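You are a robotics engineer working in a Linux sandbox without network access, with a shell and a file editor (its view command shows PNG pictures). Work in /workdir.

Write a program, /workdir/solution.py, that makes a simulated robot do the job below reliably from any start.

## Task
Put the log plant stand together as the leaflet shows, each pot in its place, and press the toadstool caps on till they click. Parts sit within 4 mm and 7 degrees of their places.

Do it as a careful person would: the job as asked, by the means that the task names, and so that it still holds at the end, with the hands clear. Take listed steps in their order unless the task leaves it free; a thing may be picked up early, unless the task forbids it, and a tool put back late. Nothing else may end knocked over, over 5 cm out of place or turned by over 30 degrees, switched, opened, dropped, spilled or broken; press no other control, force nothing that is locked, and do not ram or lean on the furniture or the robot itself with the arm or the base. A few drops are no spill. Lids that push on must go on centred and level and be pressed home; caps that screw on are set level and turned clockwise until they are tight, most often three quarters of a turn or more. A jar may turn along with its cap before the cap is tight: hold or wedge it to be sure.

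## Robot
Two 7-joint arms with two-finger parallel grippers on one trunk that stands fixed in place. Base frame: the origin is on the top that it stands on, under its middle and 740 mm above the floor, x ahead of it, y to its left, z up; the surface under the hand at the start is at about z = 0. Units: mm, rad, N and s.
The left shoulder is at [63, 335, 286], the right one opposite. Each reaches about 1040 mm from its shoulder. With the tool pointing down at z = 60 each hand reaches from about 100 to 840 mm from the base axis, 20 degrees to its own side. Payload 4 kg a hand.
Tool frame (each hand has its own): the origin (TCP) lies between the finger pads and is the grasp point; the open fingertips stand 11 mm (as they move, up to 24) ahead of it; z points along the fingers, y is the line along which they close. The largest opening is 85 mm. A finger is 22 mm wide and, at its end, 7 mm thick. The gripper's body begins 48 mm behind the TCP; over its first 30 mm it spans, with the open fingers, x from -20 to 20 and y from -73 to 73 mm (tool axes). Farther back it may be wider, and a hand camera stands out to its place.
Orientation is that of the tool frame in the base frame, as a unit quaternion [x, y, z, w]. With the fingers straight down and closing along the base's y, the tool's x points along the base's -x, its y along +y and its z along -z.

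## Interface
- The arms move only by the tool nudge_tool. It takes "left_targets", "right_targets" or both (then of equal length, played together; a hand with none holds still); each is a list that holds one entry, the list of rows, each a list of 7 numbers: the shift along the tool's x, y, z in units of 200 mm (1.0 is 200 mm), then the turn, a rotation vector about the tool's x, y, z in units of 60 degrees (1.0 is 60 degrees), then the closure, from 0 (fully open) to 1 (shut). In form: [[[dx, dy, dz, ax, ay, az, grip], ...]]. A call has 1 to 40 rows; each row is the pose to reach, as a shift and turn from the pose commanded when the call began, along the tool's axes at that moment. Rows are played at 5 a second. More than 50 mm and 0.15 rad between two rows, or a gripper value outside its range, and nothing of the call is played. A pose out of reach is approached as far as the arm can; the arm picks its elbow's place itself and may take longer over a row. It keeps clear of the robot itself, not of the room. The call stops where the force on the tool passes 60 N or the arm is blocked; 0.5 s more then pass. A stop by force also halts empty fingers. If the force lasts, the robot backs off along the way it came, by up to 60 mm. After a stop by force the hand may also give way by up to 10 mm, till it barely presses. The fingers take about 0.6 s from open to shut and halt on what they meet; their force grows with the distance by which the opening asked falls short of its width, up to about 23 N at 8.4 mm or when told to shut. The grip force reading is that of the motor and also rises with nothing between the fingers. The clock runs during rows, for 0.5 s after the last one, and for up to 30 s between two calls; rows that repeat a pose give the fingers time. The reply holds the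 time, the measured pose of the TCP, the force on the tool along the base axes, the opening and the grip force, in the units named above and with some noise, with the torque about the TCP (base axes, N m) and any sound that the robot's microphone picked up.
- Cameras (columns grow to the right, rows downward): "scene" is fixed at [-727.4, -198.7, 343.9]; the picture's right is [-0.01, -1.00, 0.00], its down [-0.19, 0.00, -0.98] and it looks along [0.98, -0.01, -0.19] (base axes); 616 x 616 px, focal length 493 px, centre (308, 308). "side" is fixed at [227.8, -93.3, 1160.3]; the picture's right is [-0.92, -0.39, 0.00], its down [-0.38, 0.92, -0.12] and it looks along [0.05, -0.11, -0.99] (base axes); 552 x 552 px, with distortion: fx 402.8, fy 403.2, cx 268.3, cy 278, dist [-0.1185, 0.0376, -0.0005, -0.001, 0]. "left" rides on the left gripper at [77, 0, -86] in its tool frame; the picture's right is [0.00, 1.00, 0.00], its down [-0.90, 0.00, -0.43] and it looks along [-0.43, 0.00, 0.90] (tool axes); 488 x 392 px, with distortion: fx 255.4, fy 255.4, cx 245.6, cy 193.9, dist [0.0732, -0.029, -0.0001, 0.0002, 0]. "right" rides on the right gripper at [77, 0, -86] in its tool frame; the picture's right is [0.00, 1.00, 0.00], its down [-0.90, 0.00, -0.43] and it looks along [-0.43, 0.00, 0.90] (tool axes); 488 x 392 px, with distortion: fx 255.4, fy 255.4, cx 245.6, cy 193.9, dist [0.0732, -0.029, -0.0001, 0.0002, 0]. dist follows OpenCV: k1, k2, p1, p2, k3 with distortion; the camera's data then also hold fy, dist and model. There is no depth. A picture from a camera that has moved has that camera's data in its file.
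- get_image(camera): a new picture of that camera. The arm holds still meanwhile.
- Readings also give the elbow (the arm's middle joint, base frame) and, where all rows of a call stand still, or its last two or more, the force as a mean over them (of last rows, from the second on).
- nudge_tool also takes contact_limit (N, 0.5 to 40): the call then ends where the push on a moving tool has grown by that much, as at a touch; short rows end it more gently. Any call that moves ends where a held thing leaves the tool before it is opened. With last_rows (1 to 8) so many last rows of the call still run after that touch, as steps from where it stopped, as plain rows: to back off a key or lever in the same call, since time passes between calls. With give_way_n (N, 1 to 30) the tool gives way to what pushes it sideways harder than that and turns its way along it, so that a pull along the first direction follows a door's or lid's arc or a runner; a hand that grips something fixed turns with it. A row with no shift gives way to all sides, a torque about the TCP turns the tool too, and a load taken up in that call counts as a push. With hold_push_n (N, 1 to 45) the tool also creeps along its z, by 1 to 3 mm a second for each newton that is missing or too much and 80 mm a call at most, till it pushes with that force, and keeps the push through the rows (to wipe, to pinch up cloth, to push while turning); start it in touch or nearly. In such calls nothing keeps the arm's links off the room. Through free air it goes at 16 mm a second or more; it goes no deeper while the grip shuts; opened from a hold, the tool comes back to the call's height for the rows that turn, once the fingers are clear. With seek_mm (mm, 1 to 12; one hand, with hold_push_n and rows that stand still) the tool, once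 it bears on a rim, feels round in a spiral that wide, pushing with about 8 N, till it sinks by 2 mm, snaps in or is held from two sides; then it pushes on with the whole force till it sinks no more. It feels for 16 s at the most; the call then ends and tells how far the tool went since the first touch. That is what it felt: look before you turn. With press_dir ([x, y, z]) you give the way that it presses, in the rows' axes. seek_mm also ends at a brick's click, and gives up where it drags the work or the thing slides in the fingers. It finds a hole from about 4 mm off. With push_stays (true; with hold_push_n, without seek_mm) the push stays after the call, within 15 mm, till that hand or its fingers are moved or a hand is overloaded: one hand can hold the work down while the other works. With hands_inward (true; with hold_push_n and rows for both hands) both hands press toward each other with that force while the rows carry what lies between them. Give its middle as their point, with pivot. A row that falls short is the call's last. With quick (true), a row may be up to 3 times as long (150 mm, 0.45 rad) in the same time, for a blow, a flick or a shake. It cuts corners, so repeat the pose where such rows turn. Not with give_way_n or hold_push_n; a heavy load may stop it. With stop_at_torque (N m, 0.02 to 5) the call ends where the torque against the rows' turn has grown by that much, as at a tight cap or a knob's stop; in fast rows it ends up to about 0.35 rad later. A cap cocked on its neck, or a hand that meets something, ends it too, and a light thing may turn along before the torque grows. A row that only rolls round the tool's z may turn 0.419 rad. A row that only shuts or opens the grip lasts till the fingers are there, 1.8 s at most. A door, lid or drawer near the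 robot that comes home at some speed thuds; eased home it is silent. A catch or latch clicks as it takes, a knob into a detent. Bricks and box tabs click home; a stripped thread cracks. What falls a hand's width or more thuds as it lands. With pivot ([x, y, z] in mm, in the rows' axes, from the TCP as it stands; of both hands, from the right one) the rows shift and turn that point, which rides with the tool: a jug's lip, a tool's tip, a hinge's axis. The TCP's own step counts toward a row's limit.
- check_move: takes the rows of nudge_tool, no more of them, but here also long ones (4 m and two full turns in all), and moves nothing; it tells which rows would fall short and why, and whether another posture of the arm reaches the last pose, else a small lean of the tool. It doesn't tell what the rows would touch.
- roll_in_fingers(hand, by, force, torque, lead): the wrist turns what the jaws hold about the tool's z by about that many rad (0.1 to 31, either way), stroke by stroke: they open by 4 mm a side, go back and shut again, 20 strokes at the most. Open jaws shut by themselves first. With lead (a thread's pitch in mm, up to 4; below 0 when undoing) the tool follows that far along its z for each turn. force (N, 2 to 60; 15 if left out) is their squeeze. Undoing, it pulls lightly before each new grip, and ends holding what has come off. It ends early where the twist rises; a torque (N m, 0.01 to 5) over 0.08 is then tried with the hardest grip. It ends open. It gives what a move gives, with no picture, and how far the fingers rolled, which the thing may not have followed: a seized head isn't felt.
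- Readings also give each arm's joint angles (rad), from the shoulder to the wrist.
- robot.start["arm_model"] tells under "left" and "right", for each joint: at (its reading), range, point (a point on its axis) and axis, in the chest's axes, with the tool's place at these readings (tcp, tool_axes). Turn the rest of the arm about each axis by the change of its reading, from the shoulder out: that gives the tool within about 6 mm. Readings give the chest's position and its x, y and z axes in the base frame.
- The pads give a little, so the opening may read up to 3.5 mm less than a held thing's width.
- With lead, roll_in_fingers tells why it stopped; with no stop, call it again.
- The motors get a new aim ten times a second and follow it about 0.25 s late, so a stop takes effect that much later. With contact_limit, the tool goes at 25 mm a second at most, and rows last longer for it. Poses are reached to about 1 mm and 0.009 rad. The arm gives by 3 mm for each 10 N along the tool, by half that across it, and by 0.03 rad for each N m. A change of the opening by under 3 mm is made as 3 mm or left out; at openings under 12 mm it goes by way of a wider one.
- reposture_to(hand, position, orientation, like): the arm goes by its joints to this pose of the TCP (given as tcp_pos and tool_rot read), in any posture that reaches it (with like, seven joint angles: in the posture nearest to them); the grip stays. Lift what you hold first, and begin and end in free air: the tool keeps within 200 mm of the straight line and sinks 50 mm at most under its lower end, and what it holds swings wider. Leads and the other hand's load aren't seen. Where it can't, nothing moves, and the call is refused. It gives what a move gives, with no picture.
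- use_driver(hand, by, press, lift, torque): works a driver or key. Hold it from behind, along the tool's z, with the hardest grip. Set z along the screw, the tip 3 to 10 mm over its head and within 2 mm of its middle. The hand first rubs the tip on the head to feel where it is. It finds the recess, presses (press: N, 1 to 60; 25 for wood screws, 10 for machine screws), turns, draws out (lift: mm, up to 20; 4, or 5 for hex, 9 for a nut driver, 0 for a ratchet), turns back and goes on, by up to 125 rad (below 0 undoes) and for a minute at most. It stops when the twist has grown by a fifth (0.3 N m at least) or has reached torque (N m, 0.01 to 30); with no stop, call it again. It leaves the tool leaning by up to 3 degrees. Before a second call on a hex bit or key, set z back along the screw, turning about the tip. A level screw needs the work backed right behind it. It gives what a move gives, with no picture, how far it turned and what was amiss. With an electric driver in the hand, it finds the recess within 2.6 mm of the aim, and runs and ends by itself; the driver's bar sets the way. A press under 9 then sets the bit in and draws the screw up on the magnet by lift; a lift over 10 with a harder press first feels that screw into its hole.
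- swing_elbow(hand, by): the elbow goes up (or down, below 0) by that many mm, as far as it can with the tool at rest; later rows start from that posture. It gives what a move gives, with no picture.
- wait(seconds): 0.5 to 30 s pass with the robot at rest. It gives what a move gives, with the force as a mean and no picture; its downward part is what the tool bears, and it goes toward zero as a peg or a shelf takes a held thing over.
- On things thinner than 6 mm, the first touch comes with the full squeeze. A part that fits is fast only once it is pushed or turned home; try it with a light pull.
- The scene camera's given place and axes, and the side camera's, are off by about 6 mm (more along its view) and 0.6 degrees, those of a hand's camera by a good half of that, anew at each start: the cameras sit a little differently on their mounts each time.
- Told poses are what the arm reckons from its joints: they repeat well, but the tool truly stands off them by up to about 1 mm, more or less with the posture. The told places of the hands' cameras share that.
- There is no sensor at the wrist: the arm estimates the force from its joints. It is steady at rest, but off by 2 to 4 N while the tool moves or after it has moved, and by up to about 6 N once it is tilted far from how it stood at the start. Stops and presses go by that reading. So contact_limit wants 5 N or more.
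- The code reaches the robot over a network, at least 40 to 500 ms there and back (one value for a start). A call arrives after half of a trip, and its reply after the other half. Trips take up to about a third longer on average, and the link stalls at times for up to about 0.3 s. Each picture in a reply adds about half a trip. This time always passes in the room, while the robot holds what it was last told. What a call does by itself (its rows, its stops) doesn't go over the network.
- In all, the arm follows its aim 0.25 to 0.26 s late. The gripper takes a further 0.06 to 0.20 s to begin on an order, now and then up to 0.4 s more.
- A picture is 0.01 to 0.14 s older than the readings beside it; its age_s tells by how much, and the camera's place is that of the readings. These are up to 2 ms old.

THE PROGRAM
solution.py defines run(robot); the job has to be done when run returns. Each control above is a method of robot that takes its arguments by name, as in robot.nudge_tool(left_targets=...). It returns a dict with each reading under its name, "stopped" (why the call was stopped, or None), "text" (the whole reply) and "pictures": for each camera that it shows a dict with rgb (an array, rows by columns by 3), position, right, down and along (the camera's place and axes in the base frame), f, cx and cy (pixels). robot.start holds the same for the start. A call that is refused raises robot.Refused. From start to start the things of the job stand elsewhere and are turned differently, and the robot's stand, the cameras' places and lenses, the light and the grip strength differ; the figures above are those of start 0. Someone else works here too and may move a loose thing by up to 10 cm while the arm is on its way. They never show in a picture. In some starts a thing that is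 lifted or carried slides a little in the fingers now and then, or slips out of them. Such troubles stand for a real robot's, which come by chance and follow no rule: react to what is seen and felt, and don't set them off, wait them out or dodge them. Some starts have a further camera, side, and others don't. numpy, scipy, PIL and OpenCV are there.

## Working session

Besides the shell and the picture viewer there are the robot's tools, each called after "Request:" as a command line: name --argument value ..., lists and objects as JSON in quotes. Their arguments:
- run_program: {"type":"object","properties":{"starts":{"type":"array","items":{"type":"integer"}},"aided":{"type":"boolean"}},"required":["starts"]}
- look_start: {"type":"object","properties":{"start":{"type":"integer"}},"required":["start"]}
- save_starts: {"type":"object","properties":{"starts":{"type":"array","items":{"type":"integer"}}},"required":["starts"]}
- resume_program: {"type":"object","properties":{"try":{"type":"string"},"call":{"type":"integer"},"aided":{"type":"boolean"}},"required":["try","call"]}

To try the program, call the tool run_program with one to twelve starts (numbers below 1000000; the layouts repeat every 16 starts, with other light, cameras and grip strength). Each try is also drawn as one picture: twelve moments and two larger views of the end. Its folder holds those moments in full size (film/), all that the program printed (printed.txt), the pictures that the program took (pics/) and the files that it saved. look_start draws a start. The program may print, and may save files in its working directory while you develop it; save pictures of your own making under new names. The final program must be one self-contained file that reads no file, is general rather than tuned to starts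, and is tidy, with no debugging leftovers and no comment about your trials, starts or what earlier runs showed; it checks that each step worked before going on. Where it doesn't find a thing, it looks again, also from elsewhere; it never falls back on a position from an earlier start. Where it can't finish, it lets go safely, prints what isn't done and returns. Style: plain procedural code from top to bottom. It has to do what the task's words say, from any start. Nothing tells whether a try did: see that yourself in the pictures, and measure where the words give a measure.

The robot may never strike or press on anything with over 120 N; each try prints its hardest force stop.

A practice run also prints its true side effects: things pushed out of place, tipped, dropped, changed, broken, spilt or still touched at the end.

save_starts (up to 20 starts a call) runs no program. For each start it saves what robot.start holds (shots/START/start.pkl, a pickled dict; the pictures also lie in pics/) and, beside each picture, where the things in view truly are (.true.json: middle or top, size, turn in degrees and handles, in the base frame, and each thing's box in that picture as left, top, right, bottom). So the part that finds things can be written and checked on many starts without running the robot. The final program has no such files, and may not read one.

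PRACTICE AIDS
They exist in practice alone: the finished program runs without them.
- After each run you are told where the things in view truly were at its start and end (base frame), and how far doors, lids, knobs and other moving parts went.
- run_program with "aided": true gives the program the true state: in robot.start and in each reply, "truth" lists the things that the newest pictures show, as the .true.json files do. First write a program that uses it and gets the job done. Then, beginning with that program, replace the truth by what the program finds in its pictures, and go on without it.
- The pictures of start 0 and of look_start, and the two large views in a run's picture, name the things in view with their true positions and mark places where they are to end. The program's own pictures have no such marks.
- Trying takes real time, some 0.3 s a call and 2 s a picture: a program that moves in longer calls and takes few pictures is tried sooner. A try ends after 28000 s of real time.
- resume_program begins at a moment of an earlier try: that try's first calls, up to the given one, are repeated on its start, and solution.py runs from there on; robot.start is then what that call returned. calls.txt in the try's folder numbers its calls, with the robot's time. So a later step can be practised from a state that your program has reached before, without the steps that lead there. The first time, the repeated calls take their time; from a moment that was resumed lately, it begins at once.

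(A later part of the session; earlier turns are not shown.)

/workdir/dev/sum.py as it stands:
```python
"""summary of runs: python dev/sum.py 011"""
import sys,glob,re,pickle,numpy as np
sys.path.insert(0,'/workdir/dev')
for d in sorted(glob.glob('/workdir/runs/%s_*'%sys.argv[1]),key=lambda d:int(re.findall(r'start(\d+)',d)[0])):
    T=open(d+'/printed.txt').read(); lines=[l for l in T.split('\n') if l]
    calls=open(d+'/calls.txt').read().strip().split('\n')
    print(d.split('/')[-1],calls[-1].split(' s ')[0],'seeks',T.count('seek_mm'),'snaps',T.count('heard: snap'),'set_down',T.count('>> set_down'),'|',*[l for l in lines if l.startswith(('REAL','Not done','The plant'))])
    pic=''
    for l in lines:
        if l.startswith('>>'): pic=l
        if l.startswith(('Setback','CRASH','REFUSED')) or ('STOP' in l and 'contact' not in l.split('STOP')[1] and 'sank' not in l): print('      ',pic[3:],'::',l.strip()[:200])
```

```bash
cd /workdir; python dev/sum.py 011 | cut -c1-220 | awk '!seen[$0]++' | head -90; for s in 8 9 11; do echo == $s; grep -n -B6 -A1 "heard: snap" runs/011_start$s/printed.txt | cut -c1-230; done
```

```text
011_start2 532 733.0 seeks 1 snaps 2 set_down 1 | The plant stand is put together. REAL 1026 CPU 43 pics 166 MB 269
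       look_round pic 19 :: Setback: the views of the slab disagree
       fetch 10 ('blue pot', 'short', 81) pic 124 :: 424 nudge r 597.5 [607.8, -363.8, 136.9] F [-1.6, 0.1, -0.7] gap 11.0 2.3    STOP stopped in row 3 (right hand): the held thing left the tool
       set_down pic 128 :: Setback: the blue pot left the hand
011_start3 412 555.9 seeks 0 snaps 2 set_down 0 | The plant stand is put together. REAL 827 CPU 77 pics 132 MB 272
011_start4 459 814.9 seeks 1 snaps 2 set_down 0 | The plant stand is put together. REAL 1084 CPU 34 pics 146 MB 276
       fetch 11 ('white pot', 'medium', 116) pic 114 :: Setback: the white pot is not where it was
011_start5 494 864.7 seeks 0 snaps 2 set_down 0 | The plant stand is put together. REAL 1230 CPU 76 pics 149 MB 247
       press pic 52 :: Setback: no hand gets at the cap
       fetch 8 ('saucer', 'medium', 102) pic 94 :: Setback: the saucer is not where it was
011_start6 727 1380.0 seeks 1 snaps 1 set_down 0 | Not done: cap (right peg) REAL 1986 CPU 188 pics 222 MB 286
       fetch 3 ('cap', 'right', 63) pic 47 :: 177 nudge l 367.8 [95.3, 135.3, 116.6] F [0.8, 0.4, -0.3] gap 0.0 23.8    STOP stopped in row 3 (left hand): the held thing left the tool
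       fetch 3 ('cap', 'right', 63) pic 47 :: Setback: stopped in row 3 (left hand): the held thing left the tool; the commanded pose is now the measured one
       fetch 7 ('saucer', 'short', 67) pic 107 :: 361 nudge r 696.9 [349.7, -489.6, 114.9] F [-0.3, -0.7, 0.9] gap 1.9 1.8    STOP stopped in row 3 (right hand): the held thing left the tool
       fetch 7 ('saucer', 'short', 67) pic 107 :: Setback: stopped in row 3 (right hand): the held thing left the tool; the commanded pose is now the measured one
011_start7 736 1166.8 seeks 0 snaps 1 set_down 7 | Not done: cap (left peg) REAL 1634 CPU 80 pics 231 MB 273
       look_round pic 20 :: Setback: the views of the slab disagree
       seat 0 left pic 46 :: Setback: the stalk doesn't seem to sit on its seat
       seat 10 right pic 171 :: 564 repos r 900.8 [616.0, -148.1, 155.9] F [-0.6, -0.3, 2.3] gap 0.0 22.7 0.57  ['heard: thud'] STOP stopped (right hand): the held thing left the tool
       seat 10 right pic 171 :: Setback: stopped (right hand): the held thing left the tool; the commanded pose is now the measured one
       seat 10 right pic 186 :: 608 repos r 974.4 [578.9, -128.8, 166.7] F [1.1, 0.4, 2.7] gap 0.0 19.4 0.45  ['heard: thud'] STOP stopped (right hand): the held thing left the tool
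       seat 10 right pic 186 :: Setback: stopped (right hand): the held thing left the tool; the commanded pose is now the measured one
011_start8 1121 1643.0 seeks 0 snaps 2 set_down 0 | Not done: cap (right peg) REAL 2641 CPU 167 pics 289 MB 276
       press pic 56 :: Setback: the cap did not click
       press pic 68 :: Setback: the cap did not click
       press pic 80 :: Setback: the cap did not click
       press pic 92 :: Setback: the cap did not click
       press pic 104 :: Setback: the cap did not click
       press pic 116 :: Setback: the cap did not click
       press pic 128 :: Setback: the cap did not click
       press pic 140 :: Setback: the cap did not click
       press pic 152 :: Setback: the cap did not click
       press pic 164 :: Setback: the cap did not click
       press pic 176 :: Setback: the cap did not click
       press pic 188 :: Setback: the cap did not click
       fetch 4 ('short log', 'short', 27) pic 200 :: Setback: the short log is not where it was
011_start9 1062 1629.1 seeks 0 snaps 2 set_down 0 | Not done: cap (right peg) REAL 2515 CPU 260 pics 302 MB 262
       fetch 3 ('cap', 'right', 63) pic 46 :: Setback: the cap is not where it was
       press pic 67 :: Setback: the cap did not click
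       press pic 79 :: Setback: the cap did not click
       press pic 90 :: Setback: the cap did not click
       press pic 102 :: Setback: the cap did not click
       press pic 113 :: Setback: the cap did not click
       press pic 124 :: Setback: the cap did not click
       press pic 136 :: Setback: the cap did not click
       press pic 148 :: Setback: the cap did not click
       press pic 159 :: Setback: the cap did not click
       press pic 171 :: Setback: the cap did not click
       press pic 183 :: Setback: the cap did not click
       fetch 4 ('short log', 'short', 27) pic 195 :: Setback: no hand gets at the short log
       fetch 4 ('short log', 'short', 27) pic 206 :: Setback: no hand gets at the short log
       fetch 4 ('short log', 'short', 27) pic 216 :: Setback: no hand gets at the short log
011_start10 977 1530.7 seeks 0 snaps 2 set_down 0 | Not done: white pot (medium peg) REAL 1991 CPU 86 pics 335 MB 275
       fetch 3 ('cap', 'right', 63) pic 67 :: 250 nudge l 428.3 [399.9, -3.2, 114.7] F [0.0, -0.3, -0.5] gap 0.0 25.9    STOP stopped in row 3 (left hand): the held thing left the tool
       fetch 3 ('cap', 'right', 63) pic 67 :: Setback: stopped in row 3 (left hand): the held thing left the tool; the commanded pose is now the measured one
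       seat 9 right pic 135 :: 443 repos r 679.0 [492.2, -457.6, 187.0] F [0.3, 2.4, 1.6] gap 0.0 28.1 0.15   STOP stopped (right hand): the held thing left the tool
       seat 9 right pic 135 :: Setback: stopped (right hand): the held thing left the tool; the commanded pose is now the measured one
       fetch 11 ('white pot', 'medium', 116) pic 162 :: Setback: no hand gets at the white pot
       fetch 11 ('white pot', 'medium', 116) pic 173 :: Setback: no hand gets at the white pot
       fetch 11 ('white pot', 'medium', 116) pic 184 :: Setback: no hand gets at the white pot
       fetch 11 ('white pot', 'medium', 116) pic 195 :: Setback: no hand gets at the white pot
       fetch 11 ('white pot', 'medium', 116) pic 206 :: Setback: no hand gets at the white pot
       fetch 11 ('white pot', 'medium', 116) pic 217 :: Setback: no hand gets at the white pot
       fetch 11 ('white pot', 'medium', 116) pic 228 :: Setback: no hand gets at the white pot
       fetch 11 ('white pot', 'medium', 116) pic 239 :: Setback: no hand gets at the white pot
       fetch 11 ('white pot', 'medium', 116) pic 250 :: Setback: no hand gets at the white pot
       fetch 11 ('white pot', 'medium', 116) pic 261 :: Setback: no hand gets at the white pot
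       fetch 11 ('white pot', 'medium', 116) pic 272 :: Setback: no hand gets at the white pot
       fetch 11 ('white pot', 'medium', 116) pic 283 :: Setback: no hand gets at the white pot
       fetch 11 ('white pot', 'medium', 116) pic 294 :: Setback: no hand gets at the white pot
       fetch 11 ('white pot', 'medium', 116) pic 305 :: Setback: no hand gets at the white pot
011_start11 1276 2282.0 seeks 0 snaps 2 set_down 7 | Not done: cap (left peg) REAL 3886 CPU 388 pics 369 MB 311
       press pic 47 :: Setback: the cap did not click
       press pic 59 :: Setback: the cap did not click
       press pic 71 :: Setback: the cap did not click
       press pic 83 :: Setback: the cap did not click
       press pic 95 :: Setback: the cap did not click
       press pic 106 :: Setback: the cap did not click
       press pic 118 :: Setback: the cap did not click
       press pic 130 :: Setback: the cap did not click
       press pic 144 :: Setback: the cap did not click
       press pic 155 :: Setback: the cap did not click
       press pic 166 :: Setback: the cap did not click
       press pic 178 :: Setback: the cap did not click
       fetch 4 ('short log', 'short', 27) pic 198 :: 740 nudge r 1202.1 [274.1, 223.8, 128.6] F [0.6, -2.2, 1.5] gap 0.0 29.8    STOP stopped in row 3 (right hand): the held thing left the tool
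       fetch 4 ('short log', 'short', 27) pic 198 :: Setback: stopped in row 3 (right hand): the held thing left the tool; the commanded pose is now the measured one
       fetch 4 ('short log', 'short', 27) pic 237 :: Setback: no hand gets at the short log
       set_down pic 255 :: Setback: there is no place to set the short log down
       set_down pic 259 :: Setback: there is no place to set the short log down
       set_down pic 263 :: Setback: there is no place to set the short log down
== 8
221-    fit 5 moved [ 0.3 -0.3  1.7] cap mid [ 226. -151.   75.] tilt 3 e1.31 c0.66 s0.8 err [-1.2  1.3  0.7] tilt 0
222-  is_seated True cap mid [ 225. -150.   73.] tilt 0 err [-1.5  1.6 -1. ] tilt 0
223-    168 nudge l 254.0 [225.3, -149.9, 114.7] F [-0.4, 0.3, 0.9] gap 0.0 32.8    
224-    169 nudge l 255.8 [225.7, -151.2, 108.3] F [-0.9, 1.6, 7.6] gap 0.0 33.2  {'contact_limit': 10}  
225-    170 nudge l 256.6 [225.5, -151.1, 108.2] F [-1.1, 2.3, 12.7] gap 0.0 30.7    
226-    171 nudge l 257.3 [225.3, -151.6, 108.1] F [-1.0, 3.3, 16.3] gap 0.0 31.1    
227:    172 nudge l 258.1 [225.1, -151.5, 107.2] F [-1.4, 4.0, 18.8] gap 0.0 32.9   ['heard: snap'] 
228-    173 nudge l 259.3 [225.7, -150.1, 197.4] F [-0.3, -0.4, -0.5] gap 0.0 32.9    
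--
254-  slab [ 305.44 -190.26   -0.75] err [-0.6  0.7  0.2] n [74] sh [0.97] cpu 0.0
255-    191 nudge l 279.2 [328.0, -269.9, 108.9] F [0.2, -0.2, 0.3] gap 38.8 40.9    
256-    192 nudge l 281.2 [327.8, -270.2, 88.7] F [0.1, 0.6, 1.4] gap 38.8 40.8  {'contact_limit': 6}  STOP stopped in row 7 (left hand): contact
257-    193 nudge l 282.6 [327.9, -270.7, 88.5] F [-0.2, 1.9, 8.6] gap 38.8 40.8  {'contact_limit': 10}  
258-    fit 1 moved [0.  0.  0.2] cap mid [ 327. -271.   74.] tilt 0 e1.16 c0.60 s1.0 err [-1.5 -0.1  0.3] tilt 0
259-    fit 3 moved [0.1 0.4 0.3] cap mid [ 328. -271.   74.] tilt 3 e1.30 c0.57 s1.0 err [-1.4  0.3  0.4] tilt 0
260:    195 nudge l 284.3 [327.8, -270.5, 88.5] F [0.1, 0.5, 0.4] gap 56.4 0.1   ['heard: snap'] 
261-    196 nudge l 285.5 [327.4, -269.6, 176.4] F [-0.4, -0.4, -0.8] gap 56.4 0.0    
== 9
208-  is_seated True cap mid [ 274. -145.   73.] tilt 0 err [-1.1 -0.3 -1. ] tilt 0
209-    152 nudge l 248.2 [273.9, -145.5, 115.5] F [-0.6, -1.6, 1.5] gap 0.0 23.4    
210-    153 nudge l 249.9 [274.2, -146.0, 108.0] F [-2.0, 0.2, 8.3] gap 0.0 23.8  {'contact_limit': 10}  
211-    154 nudge l 250.7 [274.2, -146.0, 107.9] F [-2.2, 0.6, 11.9] gap 0.0 20.2    
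212-    155 nudge l 251.4 [274.3, -146.5, 107.8] F [-2.6, 2.1, 16.3] gap 0.0 24.1    
213-    156 nudge l 252.2 [274.4, -147.2, 107.8] F [-2.6, 2.9, 19.6] gap 0.0 23.7    
214:    157 nudge l 252.9 [274.3, -146.7, 106.8] F [-3.1, 3.2, 22.8] gap 0.0 24.1   ['heard: snap'] 
215-    158 nudge l 254.1 [274.1, -144.9, 196.8] F [-1.2, -1.6, 0.3] gap 0.0 23.1    
--
310-  slab [ 347.03 -196.86   -0.89] err [-1.  -0.9  0.1] n [57] sh [0.98] cpu 0.0
311-    222 nudge l 352.0 [357.3, -277.9, 109.7] F [-1.0, 0.1, 1.7] gap 38.9 30.1    
312-    223 nudge l 354.2 [357.9, -278.8, 88.4] F [-1.5, -0.4, 3.5] gap 38.9 30.2  {'contact_limit': 6}  STOP stopped in row 7 (left hand): contact
313-    224 nudge l 355.6 [358.0, -279.2, 88.3] F [-2.6, 1.7, 10.5] gap 38.9 30.3  {'contact_limit': 10}  
314-    fit 1 moved [ 0.   0.  -0.1] cap mid [ 358. -280.   74.] tilt 0 e1.13 c0.53 s1.0 err [-0.1 -0.9 -0. ] tilt 0
315-    fit 3 moved [-0.  -0.  -0.7] cap mid [ 358. -280.   73.] tilt 4 e1.14 c0.53 s1.0 err [-0.1 -0.9 -0.6] tilt 0
316:    226 nudge l 357.3 [357.9, -279.0, 88.2] F [-1.4, -1.0, 1.7] gap 56.1 0.0   ['heard: snap'] 
317-    227 nudge l 358.5 [357.3, -278.2, 176.8] F [-0.4, -0.1, -0.4] gap 56.1 0.1    
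== 11
189-  slab [315.56 -92.77  -1.83] err [ 0.6 -0.8  0.1] n [53] sh [0.98] cpu 0.0
190-    144 nudge r 246.1 [313.2, -3.3, 109.6] F [0.3, -2.1, 0.3] gap 37.6 39.9    
191-    145 nudge r 248.4 [313.5, -3.6, 88.7] F [2.1, -1.0, 1.3] gap 37.6 40.3  {'contact_limit': 6}  STOP stopped in row 7 (right hand): contact
192-    146 nudge r 250.2 [313.8, -3.1, 88.6] F [0.2, -2.6, 1.5] gap 37.6 39.9  {'contact_limit': 10}  STOP stopped in row 4 (right hand): contact
193-    fit 1 moved [ 0.   0.  -0.1] cap mid [313.  -3.  74.] tilt 0 e1.13 c0.61 s1.0 err [-0.8 -0.1  0.1] tilt 0
194-    fit 3 moved [-0.7  0.2 -1.7] cap mid [313.  -3.  72.] tilt 7 e1.21 c0.66 s1.0 err [-1.4  0.1 -1.6] tilt 0
195:    148 nudge r 252.2 [313.8, -3.1, 88.6] F [0.4, -2.6, 0.7] gap 56.4 0.1   ['heard: snap'] 
196-    149 nudge r 253.6 [313.2, -3.4, 177.3] F [0.5, -2.6, 0.0] gap 56.4 0.1    
--
1134-    fit 5 moved [ 0.8 -1.1 -1. ] cap mid [ 255. -150.   72.] tilt 7 e1.14 c0.63 s0.8 err [ 1.2 -1.6 -2. ] tilt 0
1135-  is_seated True cap mid [ 254. -148.   73.] tilt 0 err [ 0.4 -0.5 -1. ] tilt 0
1136-    719 nudge l 1171.1 [254.3, -148.2, 114.9] F [-0.9, 0.1, 1.3] gap 0.0 31.2    
1137-    720 nudge l 1173.1 [255.0, -149.1, 107.8] F [-1.6, 2.5, 7.8] gap 0.0 30.0  {'contact_limit': 10}  
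1138-    721 nudge l 1174.0 [254.9, -149.2, 107.7] F [-0.8, 2.7, 11.2] gap 0.0 30.1    
1139-    722 nudge l 1175.0 [255.4, -149.7, 107.5] F [-0.7, 3.5, 16.5] gap 0.0 29.7    
1140:    723 nudge l 1176.0 [255.3, -149.8, 106.7] F [-0.7, 5.0, 18.6] gap 0.0 30.0   ['heard: snap'] 
1141-    724 nudge l 1177.3 [254.3, -148.1, 197.2] F [0.0, 0.4, 0.2] gap 0.0 30.7    
```

```bash
cd /workdir; grep -n "" runs/011_start6/printed.txt | sed -n '/177 nudge/,$p' | grep -v "repos\|nudge" | cut -c1-200 | head -150
```

```text
239:Setback: stopped in row 3 (left hand): the held thing left the tool; the commanded pose is now the measured one
240:>> recover pic 51
241:    178 wait r 370.7 [259.8, -497.6, 379.6] F [-0.2, -0.2, 1.3] gap 85.1 0.1  {'seconds': 2}  
242:>> take_stock pic 51
243:>> look_round pic 51
251:  slab [ 289.17 -275.18   -2.41] err [0.2 0.8 0.9] n [119 127 117] sh [0.46 0.53 0.59] cpu 0.0
252:    fit 2 moved [ 0.7 -0.2  0. ] cap mid [ 337. -199.   73.] tilt 0 e1.21 c0.62 s3.0 err [-0.4  0.8  0. ] tilt 0
253:    fit 5 moved [ 0.8 -0.5  0.2] cap mid [ 337. -200.   73.] tilt 3 e1.24 c0.63 s3.0 err [-0.3  0.5  0.2] tilt 0
254:  is_seated True cap mid [ 336. -199.   73.] tilt 0 err [-1.  1.  0.] tilt 0
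255:    fit 2 moved [ 0.4 -0.1  0. ] stalk mid [ 208. -290.   49.] tilt 0 e0.61 c0.27 s3.0 err [-0.1  0.4  0. ] tilt 0
256:    fit 5 moved [ 0.4 -0.4 -1. ] stalk mid [ 208. -290.   48.] tilt 1 e0.61 c0.28 s3.0 err [-0.   0.1 -1. ] tilt 0
257:  is_seated True stalk mid [ 208. -289.   49.] tilt 0 err [-0.4  0.5  0. ] tilt 0
258:>> survey pic 54
271:  candidates 10 cpu 2.0 
272:      tall log mid [ 239. -118.   59.] tilt 0 e1.48 c0.79 s2.9 err [-0.4  0.8 -0.5] tilt 0 
273:      medium log mid [214.  53.  42.] tilt 0 e1.27 c0.81 s1.0 err [-0.   0.1 -0. ] tilt 0 
274:      short log mid [ 67. -89.  25.] tilt 0 e1.22 c0.72 s3.0 err [ 0.3  0.4 -0.5] tilt 0 
275:      saucer mid [ 590. -585.   11.] tilt 0 e1.01 c0.85 s2.7 err [ 1.3 -0.2  0. ] tilt 0 
276:      saucer mid [ 347. -488.   11.] tilt 0 e1.08 c0.77 s3.0 err [1.7 0.9 0. ] tilt 0 
277:      saucer mid [ 466. -376.   11.] tilt 0 e1.04 c0.81 s2.7 err [ 1.  -0.2  0. ] tilt 0 
278:      short log mid [213.  61.  25.] tilt 0 e0.76 c0.86 s1.0 err [145.6 149.9  -0.5] tilt 0 
279:      medium log mid [ 239. -118.   42.] tilt 0 e0.96 c0.50 s2.8 err [  24.7 -171.2   -0. ] tilt 0 
280:      orange pot mid [ 510. -283.   25.] tilt 0 e0.95 c0.45 s3.0 err [ 1.4  0.4 -0. ] tilt 0 
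281:      tall log mid [215.  48.  59.] tilt 0 e0.81 c0.41 s1.0 err [-24.5 167.   -0.5] tilt 0 
282:      blue pot mid [ 577. -395.   25.] tilt 0 e0.89 c0.31 s3.0 err [ 0.8  0.3 -0. ] tilt 0 
283:      short log mid [ 239. -118.   25.] tilt 0 e0.78 c0.28 s2.8 err [172.2 -29.3  -0.5] tilt 0 
284:      white pot mid [ 249. -579.   25.] tilt 0 e0.58 c0.23 s3.0 err [ 1.3 -1.1  0. ] tilt 0 
285:      saucer mid [-108.   85.   11.] tilt 0 e0.60 c0.15 s1.0 err [-452.7  574.     0. ] tilt 0 
286:      tall log mid [-355. -154.   59.] tilt 0 e0.23 c0.52 s1.6 err [-593.7  -35.    -0.5] tilt 0 
287:      short log mid [ 584. -579.   25.] tilt 0 e0.24 c0.49 s2.9 err [ 517.  -489.9   -0.5] tilt 0 
288:      saucer mid [213.  66.  11.] tilt 0 e0.56 c0.15 s1.5 err [-252.5  442.3    0. ] tilt 0
289:  candidates fallen 10 cpu 0.5 
290:      cap mid [122. 155.  10.] tilt 180 e0.78 c-0.19 s1.3 err [-0.6 -2.  -0. ] tilt 180 
291:      cap mid [ 208. -290.   72.] tilt 2 e0.09 c-1.00 s3.0 err [-129.   -90.    -1.1] tilt 0 
292:      cap mid [ 348. -276.   36.] tilt 4 e0.07 c-1.00 s3.0 err [ 10.5 -75.8 -37.1] tilt 0 
293:      cap mid [ 261. -239.   36.] tilt 0 e0.05 c-1.00 s3.0 err [-76.1 -39.2 -36.8] tilt 0 
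294:      cap mid [ 273. -331.   37.] tilt 6 e0.03 c-1.00 s3.0 err [ -64.2 -131.1  -36.3] tilt 0
295:  FOUND missing ['cap'] hunches [array([122.39, 155.03,   9.97])]
296:>> look_round pic 61
307:  candidates 13 cpu 2.3 
308:      medium log mid [214.  53.  42.] tilt 0 e1.50 c0.83 s2.9 err [-0.3  0.3 -0. ] tilt 0 
309:      tall log mid [ 239. -118.   59.] tilt 0 e1.49 c0.79 s2.9 err [-0.4  0.8 -0.5] tilt 0 
310:      short log mid [ 67. -89.  25.] tilt 0 e1.22 c0.72 s3.0 err [ 0.3  0.5 -0.5] tilt 0 
311:      saucer mid [ 590. -585.   11.] tilt 0 e1.01 c0.85 s2.7 err [ 1.3 -0.3  0. ] tilt 0 
312:      saucer mid [ 347. -488.   11.] tilt 0 e1.09 c0.77 s3.0 err [1.6 1.  0. ] tilt 0 
313:      saucer mid [ 466. -376.   11.] tilt 0 e1.04 c0.81 s2.7 err [ 1.  -0.2  0. ] tilt 0 
314:      medium log mid [ 239. -118.   42.] tilt 0 e0.96 c0.50 s2.8 err [  24.8 -171.2   -0. ] tilt 0 
315:      orange pot mid [ 510. -283.   25.] tilt 0 e0.95 c0.46 s3.0 err [ 1.5  0.4 -0. ] tilt 0 
316:      short log mid [214.  53.  25.] tilt 0 e0.80 c0.58 s3.0 err [146.6 142.1  -0.5] tilt 0 
317:      blue pot mid [ 577. -395.   25.] tilt 0 e0.89 c0.32 s3.0 err [ 0.8  0.2 -0. ] tilt 0 
318:      short log mid [ 239. -118.   25.] tilt 0 e0.78 c0.28 s2.8 err [172.1 -29.3  -0.5] tilt 0 
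319:      tall log mid [214.  53.  59.] tilt 0 e0.90 c0.05 s2.6 err [-25.1 172.   -0.5] tilt 0 
320:      medium log mid [-377. -150.   42.] tilt 0 e0.29 c0.57 s1.5 err [-591. -203.   -0.] tilt 0 
321:      white pot mid [ 249. -579.   25.] tilt 0 e0.58 c0.23 s3.0 err [ 1.3 -1.1  0. ] tilt 0 
322:      tall log mid [-355. -154.   59.] tilt 0 e0.23 c0.51 s1.6 err [-593.6  -34.9   -0.5] tilt 0 
323:      short log mid [ 584. -579.   25.] tilt 0 e0.24 c0.49 s2.9 err [ 516.9 -489.9   -0.5] tilt 0 
324:      tall log mid [-376. -132.   59.] tilt 0 e-0.03 c0.67 s1.0 err [-614.9  -12.5   -0.5] tilt 0
325:  candidates fallen 13 cpu 0.5 
326:      cap mid [123. 156.  10.] tilt 180 e0.78 c0.01 s3.0 err [-0.2 -1.  -0. ] tilt 180 
327:      cap mid [ 208. -290.   71.] tilt 3 e0.10 c-1.00 s3.0 err [-129.   -89.5   -1.6] tilt 0 
328:      cap mid [ 348. -277.   36.] tilt 3 e0.07 c-1.00 s3.0 err [ 10.6 -76.5 -37.1] tilt 0 
329:      cap mid [ 262. -239.   37.] tilt 2 e0.05 c-1.00 s3.0 err [-74.9 -38.8 -35.6] tilt 0 
330:      cap mid [ 275. -332.   37.] tilt 1 e0.03 c-1.00 s3.0 err [ -62.4 -132.2  -36.2] tilt 0
331:  FOUND missing ['cap'] hunches [array([122.84, 156.  ,   9.97])]
332:>> survey pic 64
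351:  candidates 8 cpu 1.7 
352:      tall log mid [ 238. -119.   59.] tilt 0 e1.46 c0.72 s3.0 err [-0.8  0.3 -0.5] tilt 0 
353:      tall log mid [ 237. -118.   59.] tilt 0 e1.41 c0.71 s3.0 err [-1.6  0.9 -0.5] tilt 0 
354:      medium log mid [212.  54.  42.] tilt 0 e1.36 c0.76 s2.0 err [-1.6  1.  -0. ] tilt 0 
355:      short log mid [ 66. -88.  25.] tilt 0 e1.16 c0.75 s3.0 err [-0.6  1.2 -0.5] tilt 0 
356:      saucer mid [ 466. -375.   11.] tilt 0 e1.01 c0.84 s2.9 err [0.6 0.7 0. ] tilt 0 
357:      saucer mid [ 591. -584.   11.] tilt 0 e1.06 c0.78 s3.0 err [1.8 1.  0. ] tilt 0 
358:      medium log mid [ 238. -119.   42.] tilt 0 e1.21 c0.60 s3.0 err [  24.2 -171.7   -0. ] tilt 0 
359:      saucer mid [ 346. -488.   11.] tilt 0 e1.01 c0.77 s3.0 err [1.2 0.6 0. ] tilt 0 
360:      short log mid [213.  54.  25.] tilt 0 e0.74 c0.78 s2.0 err [145.6 143.   -0.5] tilt 0 
361:      short log mid [ 238. -119.   25.] tilt 0 e0.97 c0.44 s3.0 err [171.3 -29.6  -0.5] tilt 0 
362:      orange pot mid [ 510. -283.   25.] tilt 0 e0.96 c0.40 s3.0 err [ 1.1  0.3 -0. ] tilt 0 
363:      blue pot mid [ 577. -395.   25.] tilt 0 e0.87 c0.35 s2.7 err [ 0.9  0.4 -0. ] tilt 0 
364:      white pot mid [ 249. -579.   25.] tilt 0 e0.71 c0.22 s3.0 err [ 0.9 -0.9  0. ] tilt 0 
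365:      tall log mid [212.  54.  59.] tilt 0 e0.87 c-0.02 s2.0 err [-26.9 173.1  -0.5] tilt 0 
366:      tall log mid [ 248. -125.   59.] tilt 0 e0.27 c0.41 s3.0 err [ 9.3 -6.3 -0.5] tilt 0 
367:      short log mid [ 587. -574.   25.] tilt 0 e0.29 c0.39 s3.0 err [ 520.4 -485.1   -0.5] tilt 0 
368:      short log mid [ 352. -485.   25.] tilt 0 e0.28 c0.34 s3.0 err [ 284.9 -395.9   -0.5] tilt 0
369:  candidates fallen 8 cpu 0.3 
370:      cap mid [ 215. -287.   74.] tilt 9 e0.11 c-1.00 s3.0 err [-121.7  -87.     1. ] tilt 0 
371:      cap mid [ 261. -240.   36.] tilt 0 e0.08 c-1.00 s2.9 err [-76.1 -39.7 -36.7] tilt 0 
372:      cap mid [ 273. -329.   41.] tilt 1 e0.06 c-1.00 s3.0 err [ -63.5 -128.7  -32.4] tilt 0 
373:      cap mid [ 349. -275.   38.] tilt 4 e0.05 c-1.00 s3.0 err [ 12.4 -75.3 -35. ] tilt 0
374:  FOUND missing ['cap'] hunches [array([ 215.27, -287.01,   74.  ])]
375:>> look_round pic 72
385:  candidates 11 cpu 1.8 
386:      tall log mid [ 239. -118.   59.] tilt 0 e1.54 c0.70 s2.6 err [-0.5  0.7 -0.5] tilt 0 
387:      medium log mid [212.  54.  42.] tilt 0 e1.36 c0.76 s2.0 err [-1.6  1.  -0. ] tilt 0 
388:      saucer mid [ 466. -375.   11.] tilt 0 e1.09 c0.86 s2.9 err [0.5 1.  0. ] tilt 0 
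389:      short log mid [ 67. -88.  25.] tilt 0 e1.16 c0.75 s3.0 err [-0.5  0.8 -0.5] tilt 0 
390:      saucer mid [ 591. -584.   11.] tilt 0 e1.06 c0.78 s3.0 err [1.8 0.9 0. ] tilt 0 
391:      saucer mid [ 346. -489.   11.] tilt 0 e1.03 c0.80 s3.0 err [1.  0.4 0. ] tilt 0 
392:      tall log mid [ 238. -116.   59.] tilt 0 e1.10 c0.66 s2.5 err [-0.6  3.4 -0.5] tilt 0 
393:      medium log mid [ 239. -119.   42.] tilt 0 e1.13 c0.52 s3.0 err [  24.6 -171.5   -0. ] tilt 0 
394:      short log mid [213.  54.  25.] tilt 0 e0.74 c0.78 s2.0 err [145.7 143.   -0.5] tilt 0 
395:      orange pot mid [ 510. -283.   25.] tilt 0 e0.94 c0.39 s2.9 err [ 1.3  0.5 -0. ] tilt 0 
396:      short log mid [ 238. -118.   25.] tilt 0 e0.84 c0.39 s3.0 err [171.5 -29.1  -0.5] tilt 0 
397:      blue pot mid [ 577. -395.   25.] tilt 0 e0.87 c0.35 s2.7 err [ 0.9  0.3 -0. ] tilt 0 
398:      white pot mid [ 249. -579.   25.] tilt 0 e0.65 c0.24 s3.0 err [ 0.8 -0.8  0. ] tilt 0 
399:      tall log mid [212.  54.  59.] tilt 0 e0.87 c-0.02 s2.0 err [-26.8 173.1  -0.5] tilt 0 
400:      medium log mid [ 235. -105.   42.] tilt 0 e0.45 c0.35 s2.9 err [  20.7 -157.6   -0. ] tilt 0 
401:      short log mid [ 456. -369.   25.] tilt 0 e0.35 c0.34 s3.0 err [ 389.1 -280.1   -0.5] tilt 0 
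402:      short log mid [ 583. -576.   25.] tilt 0 e0.30 c0.36 s3.0 err [ 516.4 -486.7   -0.5] tilt 0
403:  candidates fallen 11 cpu 0.4 
404:      cap mid [ 211. -283.   70.] tilt 5 e0.17 c-1.00 s3.0 err [-126.2  -83.4   -2.6] tilt 0 
405:      cap mid [ 347. -277.   36.] tilt 4 e0.05 c-1.00 s3.0 err [  9.8 -76.8 -36.8] tilt 0 
406:      cap mid [ 262. -240.   36.] tilt 2 e0.04 c-1.00 s3.0 err [-74.6 -39.7 -36.6] tilt 0 
407:      cap mid [ 274. -330.   36.] tilt 1 e0.03 c-1.00 s3.0 err [ -63.3 -130.4  -37.1] tilt 0
408:  FOUND missing ['cap'] hunches [array([ 346.83, -276.77,   36.19])]
409:>> survey pic 75
424:  candidates 8 cpu 1.9 
425:      tall log mid [ 239. -118.   59.] tilt 0 e1.67 c0.67 s1.4 err [-0.2  0.8 -0.5] tilt 0 
426:      tall log mid [ 239. -119.   59.] tilt 0 e1.63 c0.67 s1.0 err [-0.2 -0.3 -0.5] tilt 0 
427:      medium log mid [214.  54.  42.] tilt 0 e1.32 c0.67 s2.7 err [-0.4  0.8 -0. ] tilt 0 
428:      short log mid [ 68. -89.  25.] tilt 0 e1.16 c0.77 s3.0 err [ 0.5  0.2 -0.5] tilt 0 
429:      saucer mid [ 345. -489.   11.] tilt 0 e1.11 c0.80 s3.0 err [ 0.2 -0.1  0. ] tilt 0 
430:      saucer mid [ 465. -376.   11.] tilt 0 e1.11 c0.79 s3.0 err [-0.3 -0.3  0. ] tilt 0 
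431:      saucer mid [ 590. -585.   11.] tilt 0 e1.01 c0.89 s2.8 err [1.1 0.1 0. ] tilt 0 
432:      medium log mid [ 239. -118.   42.] tilt 0 e1.22 c0.54 s1.9 err [  25.3 -171.1   -0. ] tilt 0 
433:      short log mid [213.  54.  25.] tilt 0 e0.85 c0.63 s3.0 err [146.5 142.5  -0.5] tilt 0 
434:      orange pot mid [ 509. -282.   25.] tilt 0 e0.91 c0.46 s2.7 err [-0.3  0.7 -0. ] tilt 0 
435:      short log mid [ 239. -118.   25.] tilt 0 e0.92 c0.38 s2.1 err [172.1 -28.9  -0.5] tilt 0 
436:      blue pot mid [ 577. -394.   25.] tilt 0 e0.92 c0.36 s3.0 err [ 0.9  0.6 -0. ] tilt 0 
437:      white pot mid [ 248. -579.   25.] tilt 0 e1.04 c0.22 s1.0 err [-0.4 -0.7  0. ] tilt 0 
438:      blue pot mid [ 248. -579.   25.] tilt 0 e1.04 c0.05 s1.0 err [-328.4 -183.7   -0. ] tilt 0 
439:      orange pot mid [ 248. -579.   25.] tilt 0 e1.04 c0.05 s1.0 err [-261.4 -295.7   -0. ] tilt 0 
440:      short log mid [ 581. -582.   25.] tilt 0 e0.36 c0.62 s2.9 err [ 513.8 -493.3   -0.5] tilt 0 
441:      tall log mid [213.  54.  59.] tilt 0 e0.88 c0.00 s2.5 err [-25.5 172.7  -0.5] tilt 0
442:  candidates fallen 8 cpu 0.3 
443:      cap mid [ 216. -289.   72.] tilt 5 e0.32 c-1.00 s1.0 err [-120.6  -88.7   -1.5] tilt 0 
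444:      cap mid [ 347. -268.   41.] tilt 2 e0.15 c-1.00 s3.0 err [  9.6 -67.7 -31.9] tilt 0 
445:      cap mid [ 257. -240.   36.] tilt 4 e0.08 c-1.00 s1.0 err [-79.7 -40.1 -36.6] tilt 0 
446:      cap mid [ 272. -326.   36.] tilt 6 e0.06 c-1.00 s1.9 err [ -64.7 -126.4  -37.4] tilt 0
447:  FOUND missing ['cap'] hunches [array([ 346.64, -267.73,   41.07])]
448:>> fetch 4 ('short log', 'short', 27) pic 83
449:  plan_grips 129 cpu 0.1
452:  way 129 ('left', 'tilt', 0, 'cost', 3.6, 'lift', 90) cpu 0.0
453:    fit 2 moved [-0.8 -0.3  0. ] short log mid [ 67. -89.  25.] tilt 0 e1.33 c0.85 s1.0 err [-0.2 -0.  -0.5] tilt 0
455:    fit 2 moved [ 0.3 -0.2  0. ] short log mid [ 67. -89.  25.] tilt 0 e1.37 c0.88 s1.0 err [ 0.1 -0.2 -0.5] tilt 0
457:    fit 2 moved [0.3 0.6 0. ] short log mid [ 67. -89.  25.] tilt 0 e1.30 c0.67 s1.0 err [ 0.4  0.4 -0.5] tilt 0
459:    fit 2 moved [0.4 0.1 0. ] short log mid [ 67. -89.  25.] tilt 0 e0.90 c0.52 s1.0 err [ 0.5  0.5 -0.5] tilt 0
461:>> seat 4 left pic 87
466:  way 549 ('left', 'tilt', 0, 'cost', 0.9, 'lift', 90) cpu 0.2
467:    fit 1 moved [ 0.   0.  -0.2] short log mid [ 263. -239.  141.] tilt 0 e1.02 c0.27 s1.0 err [-1.2 -0.3 -0.4] tilt 0
468:    fit 3 moved [-0.1 -0.  -0.3] short log mid [ 263. -239.  141.] tilt 0 e1.02 c0.27 s1.0 err [-1.3 -0.3 -0.5] tilt 0
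```

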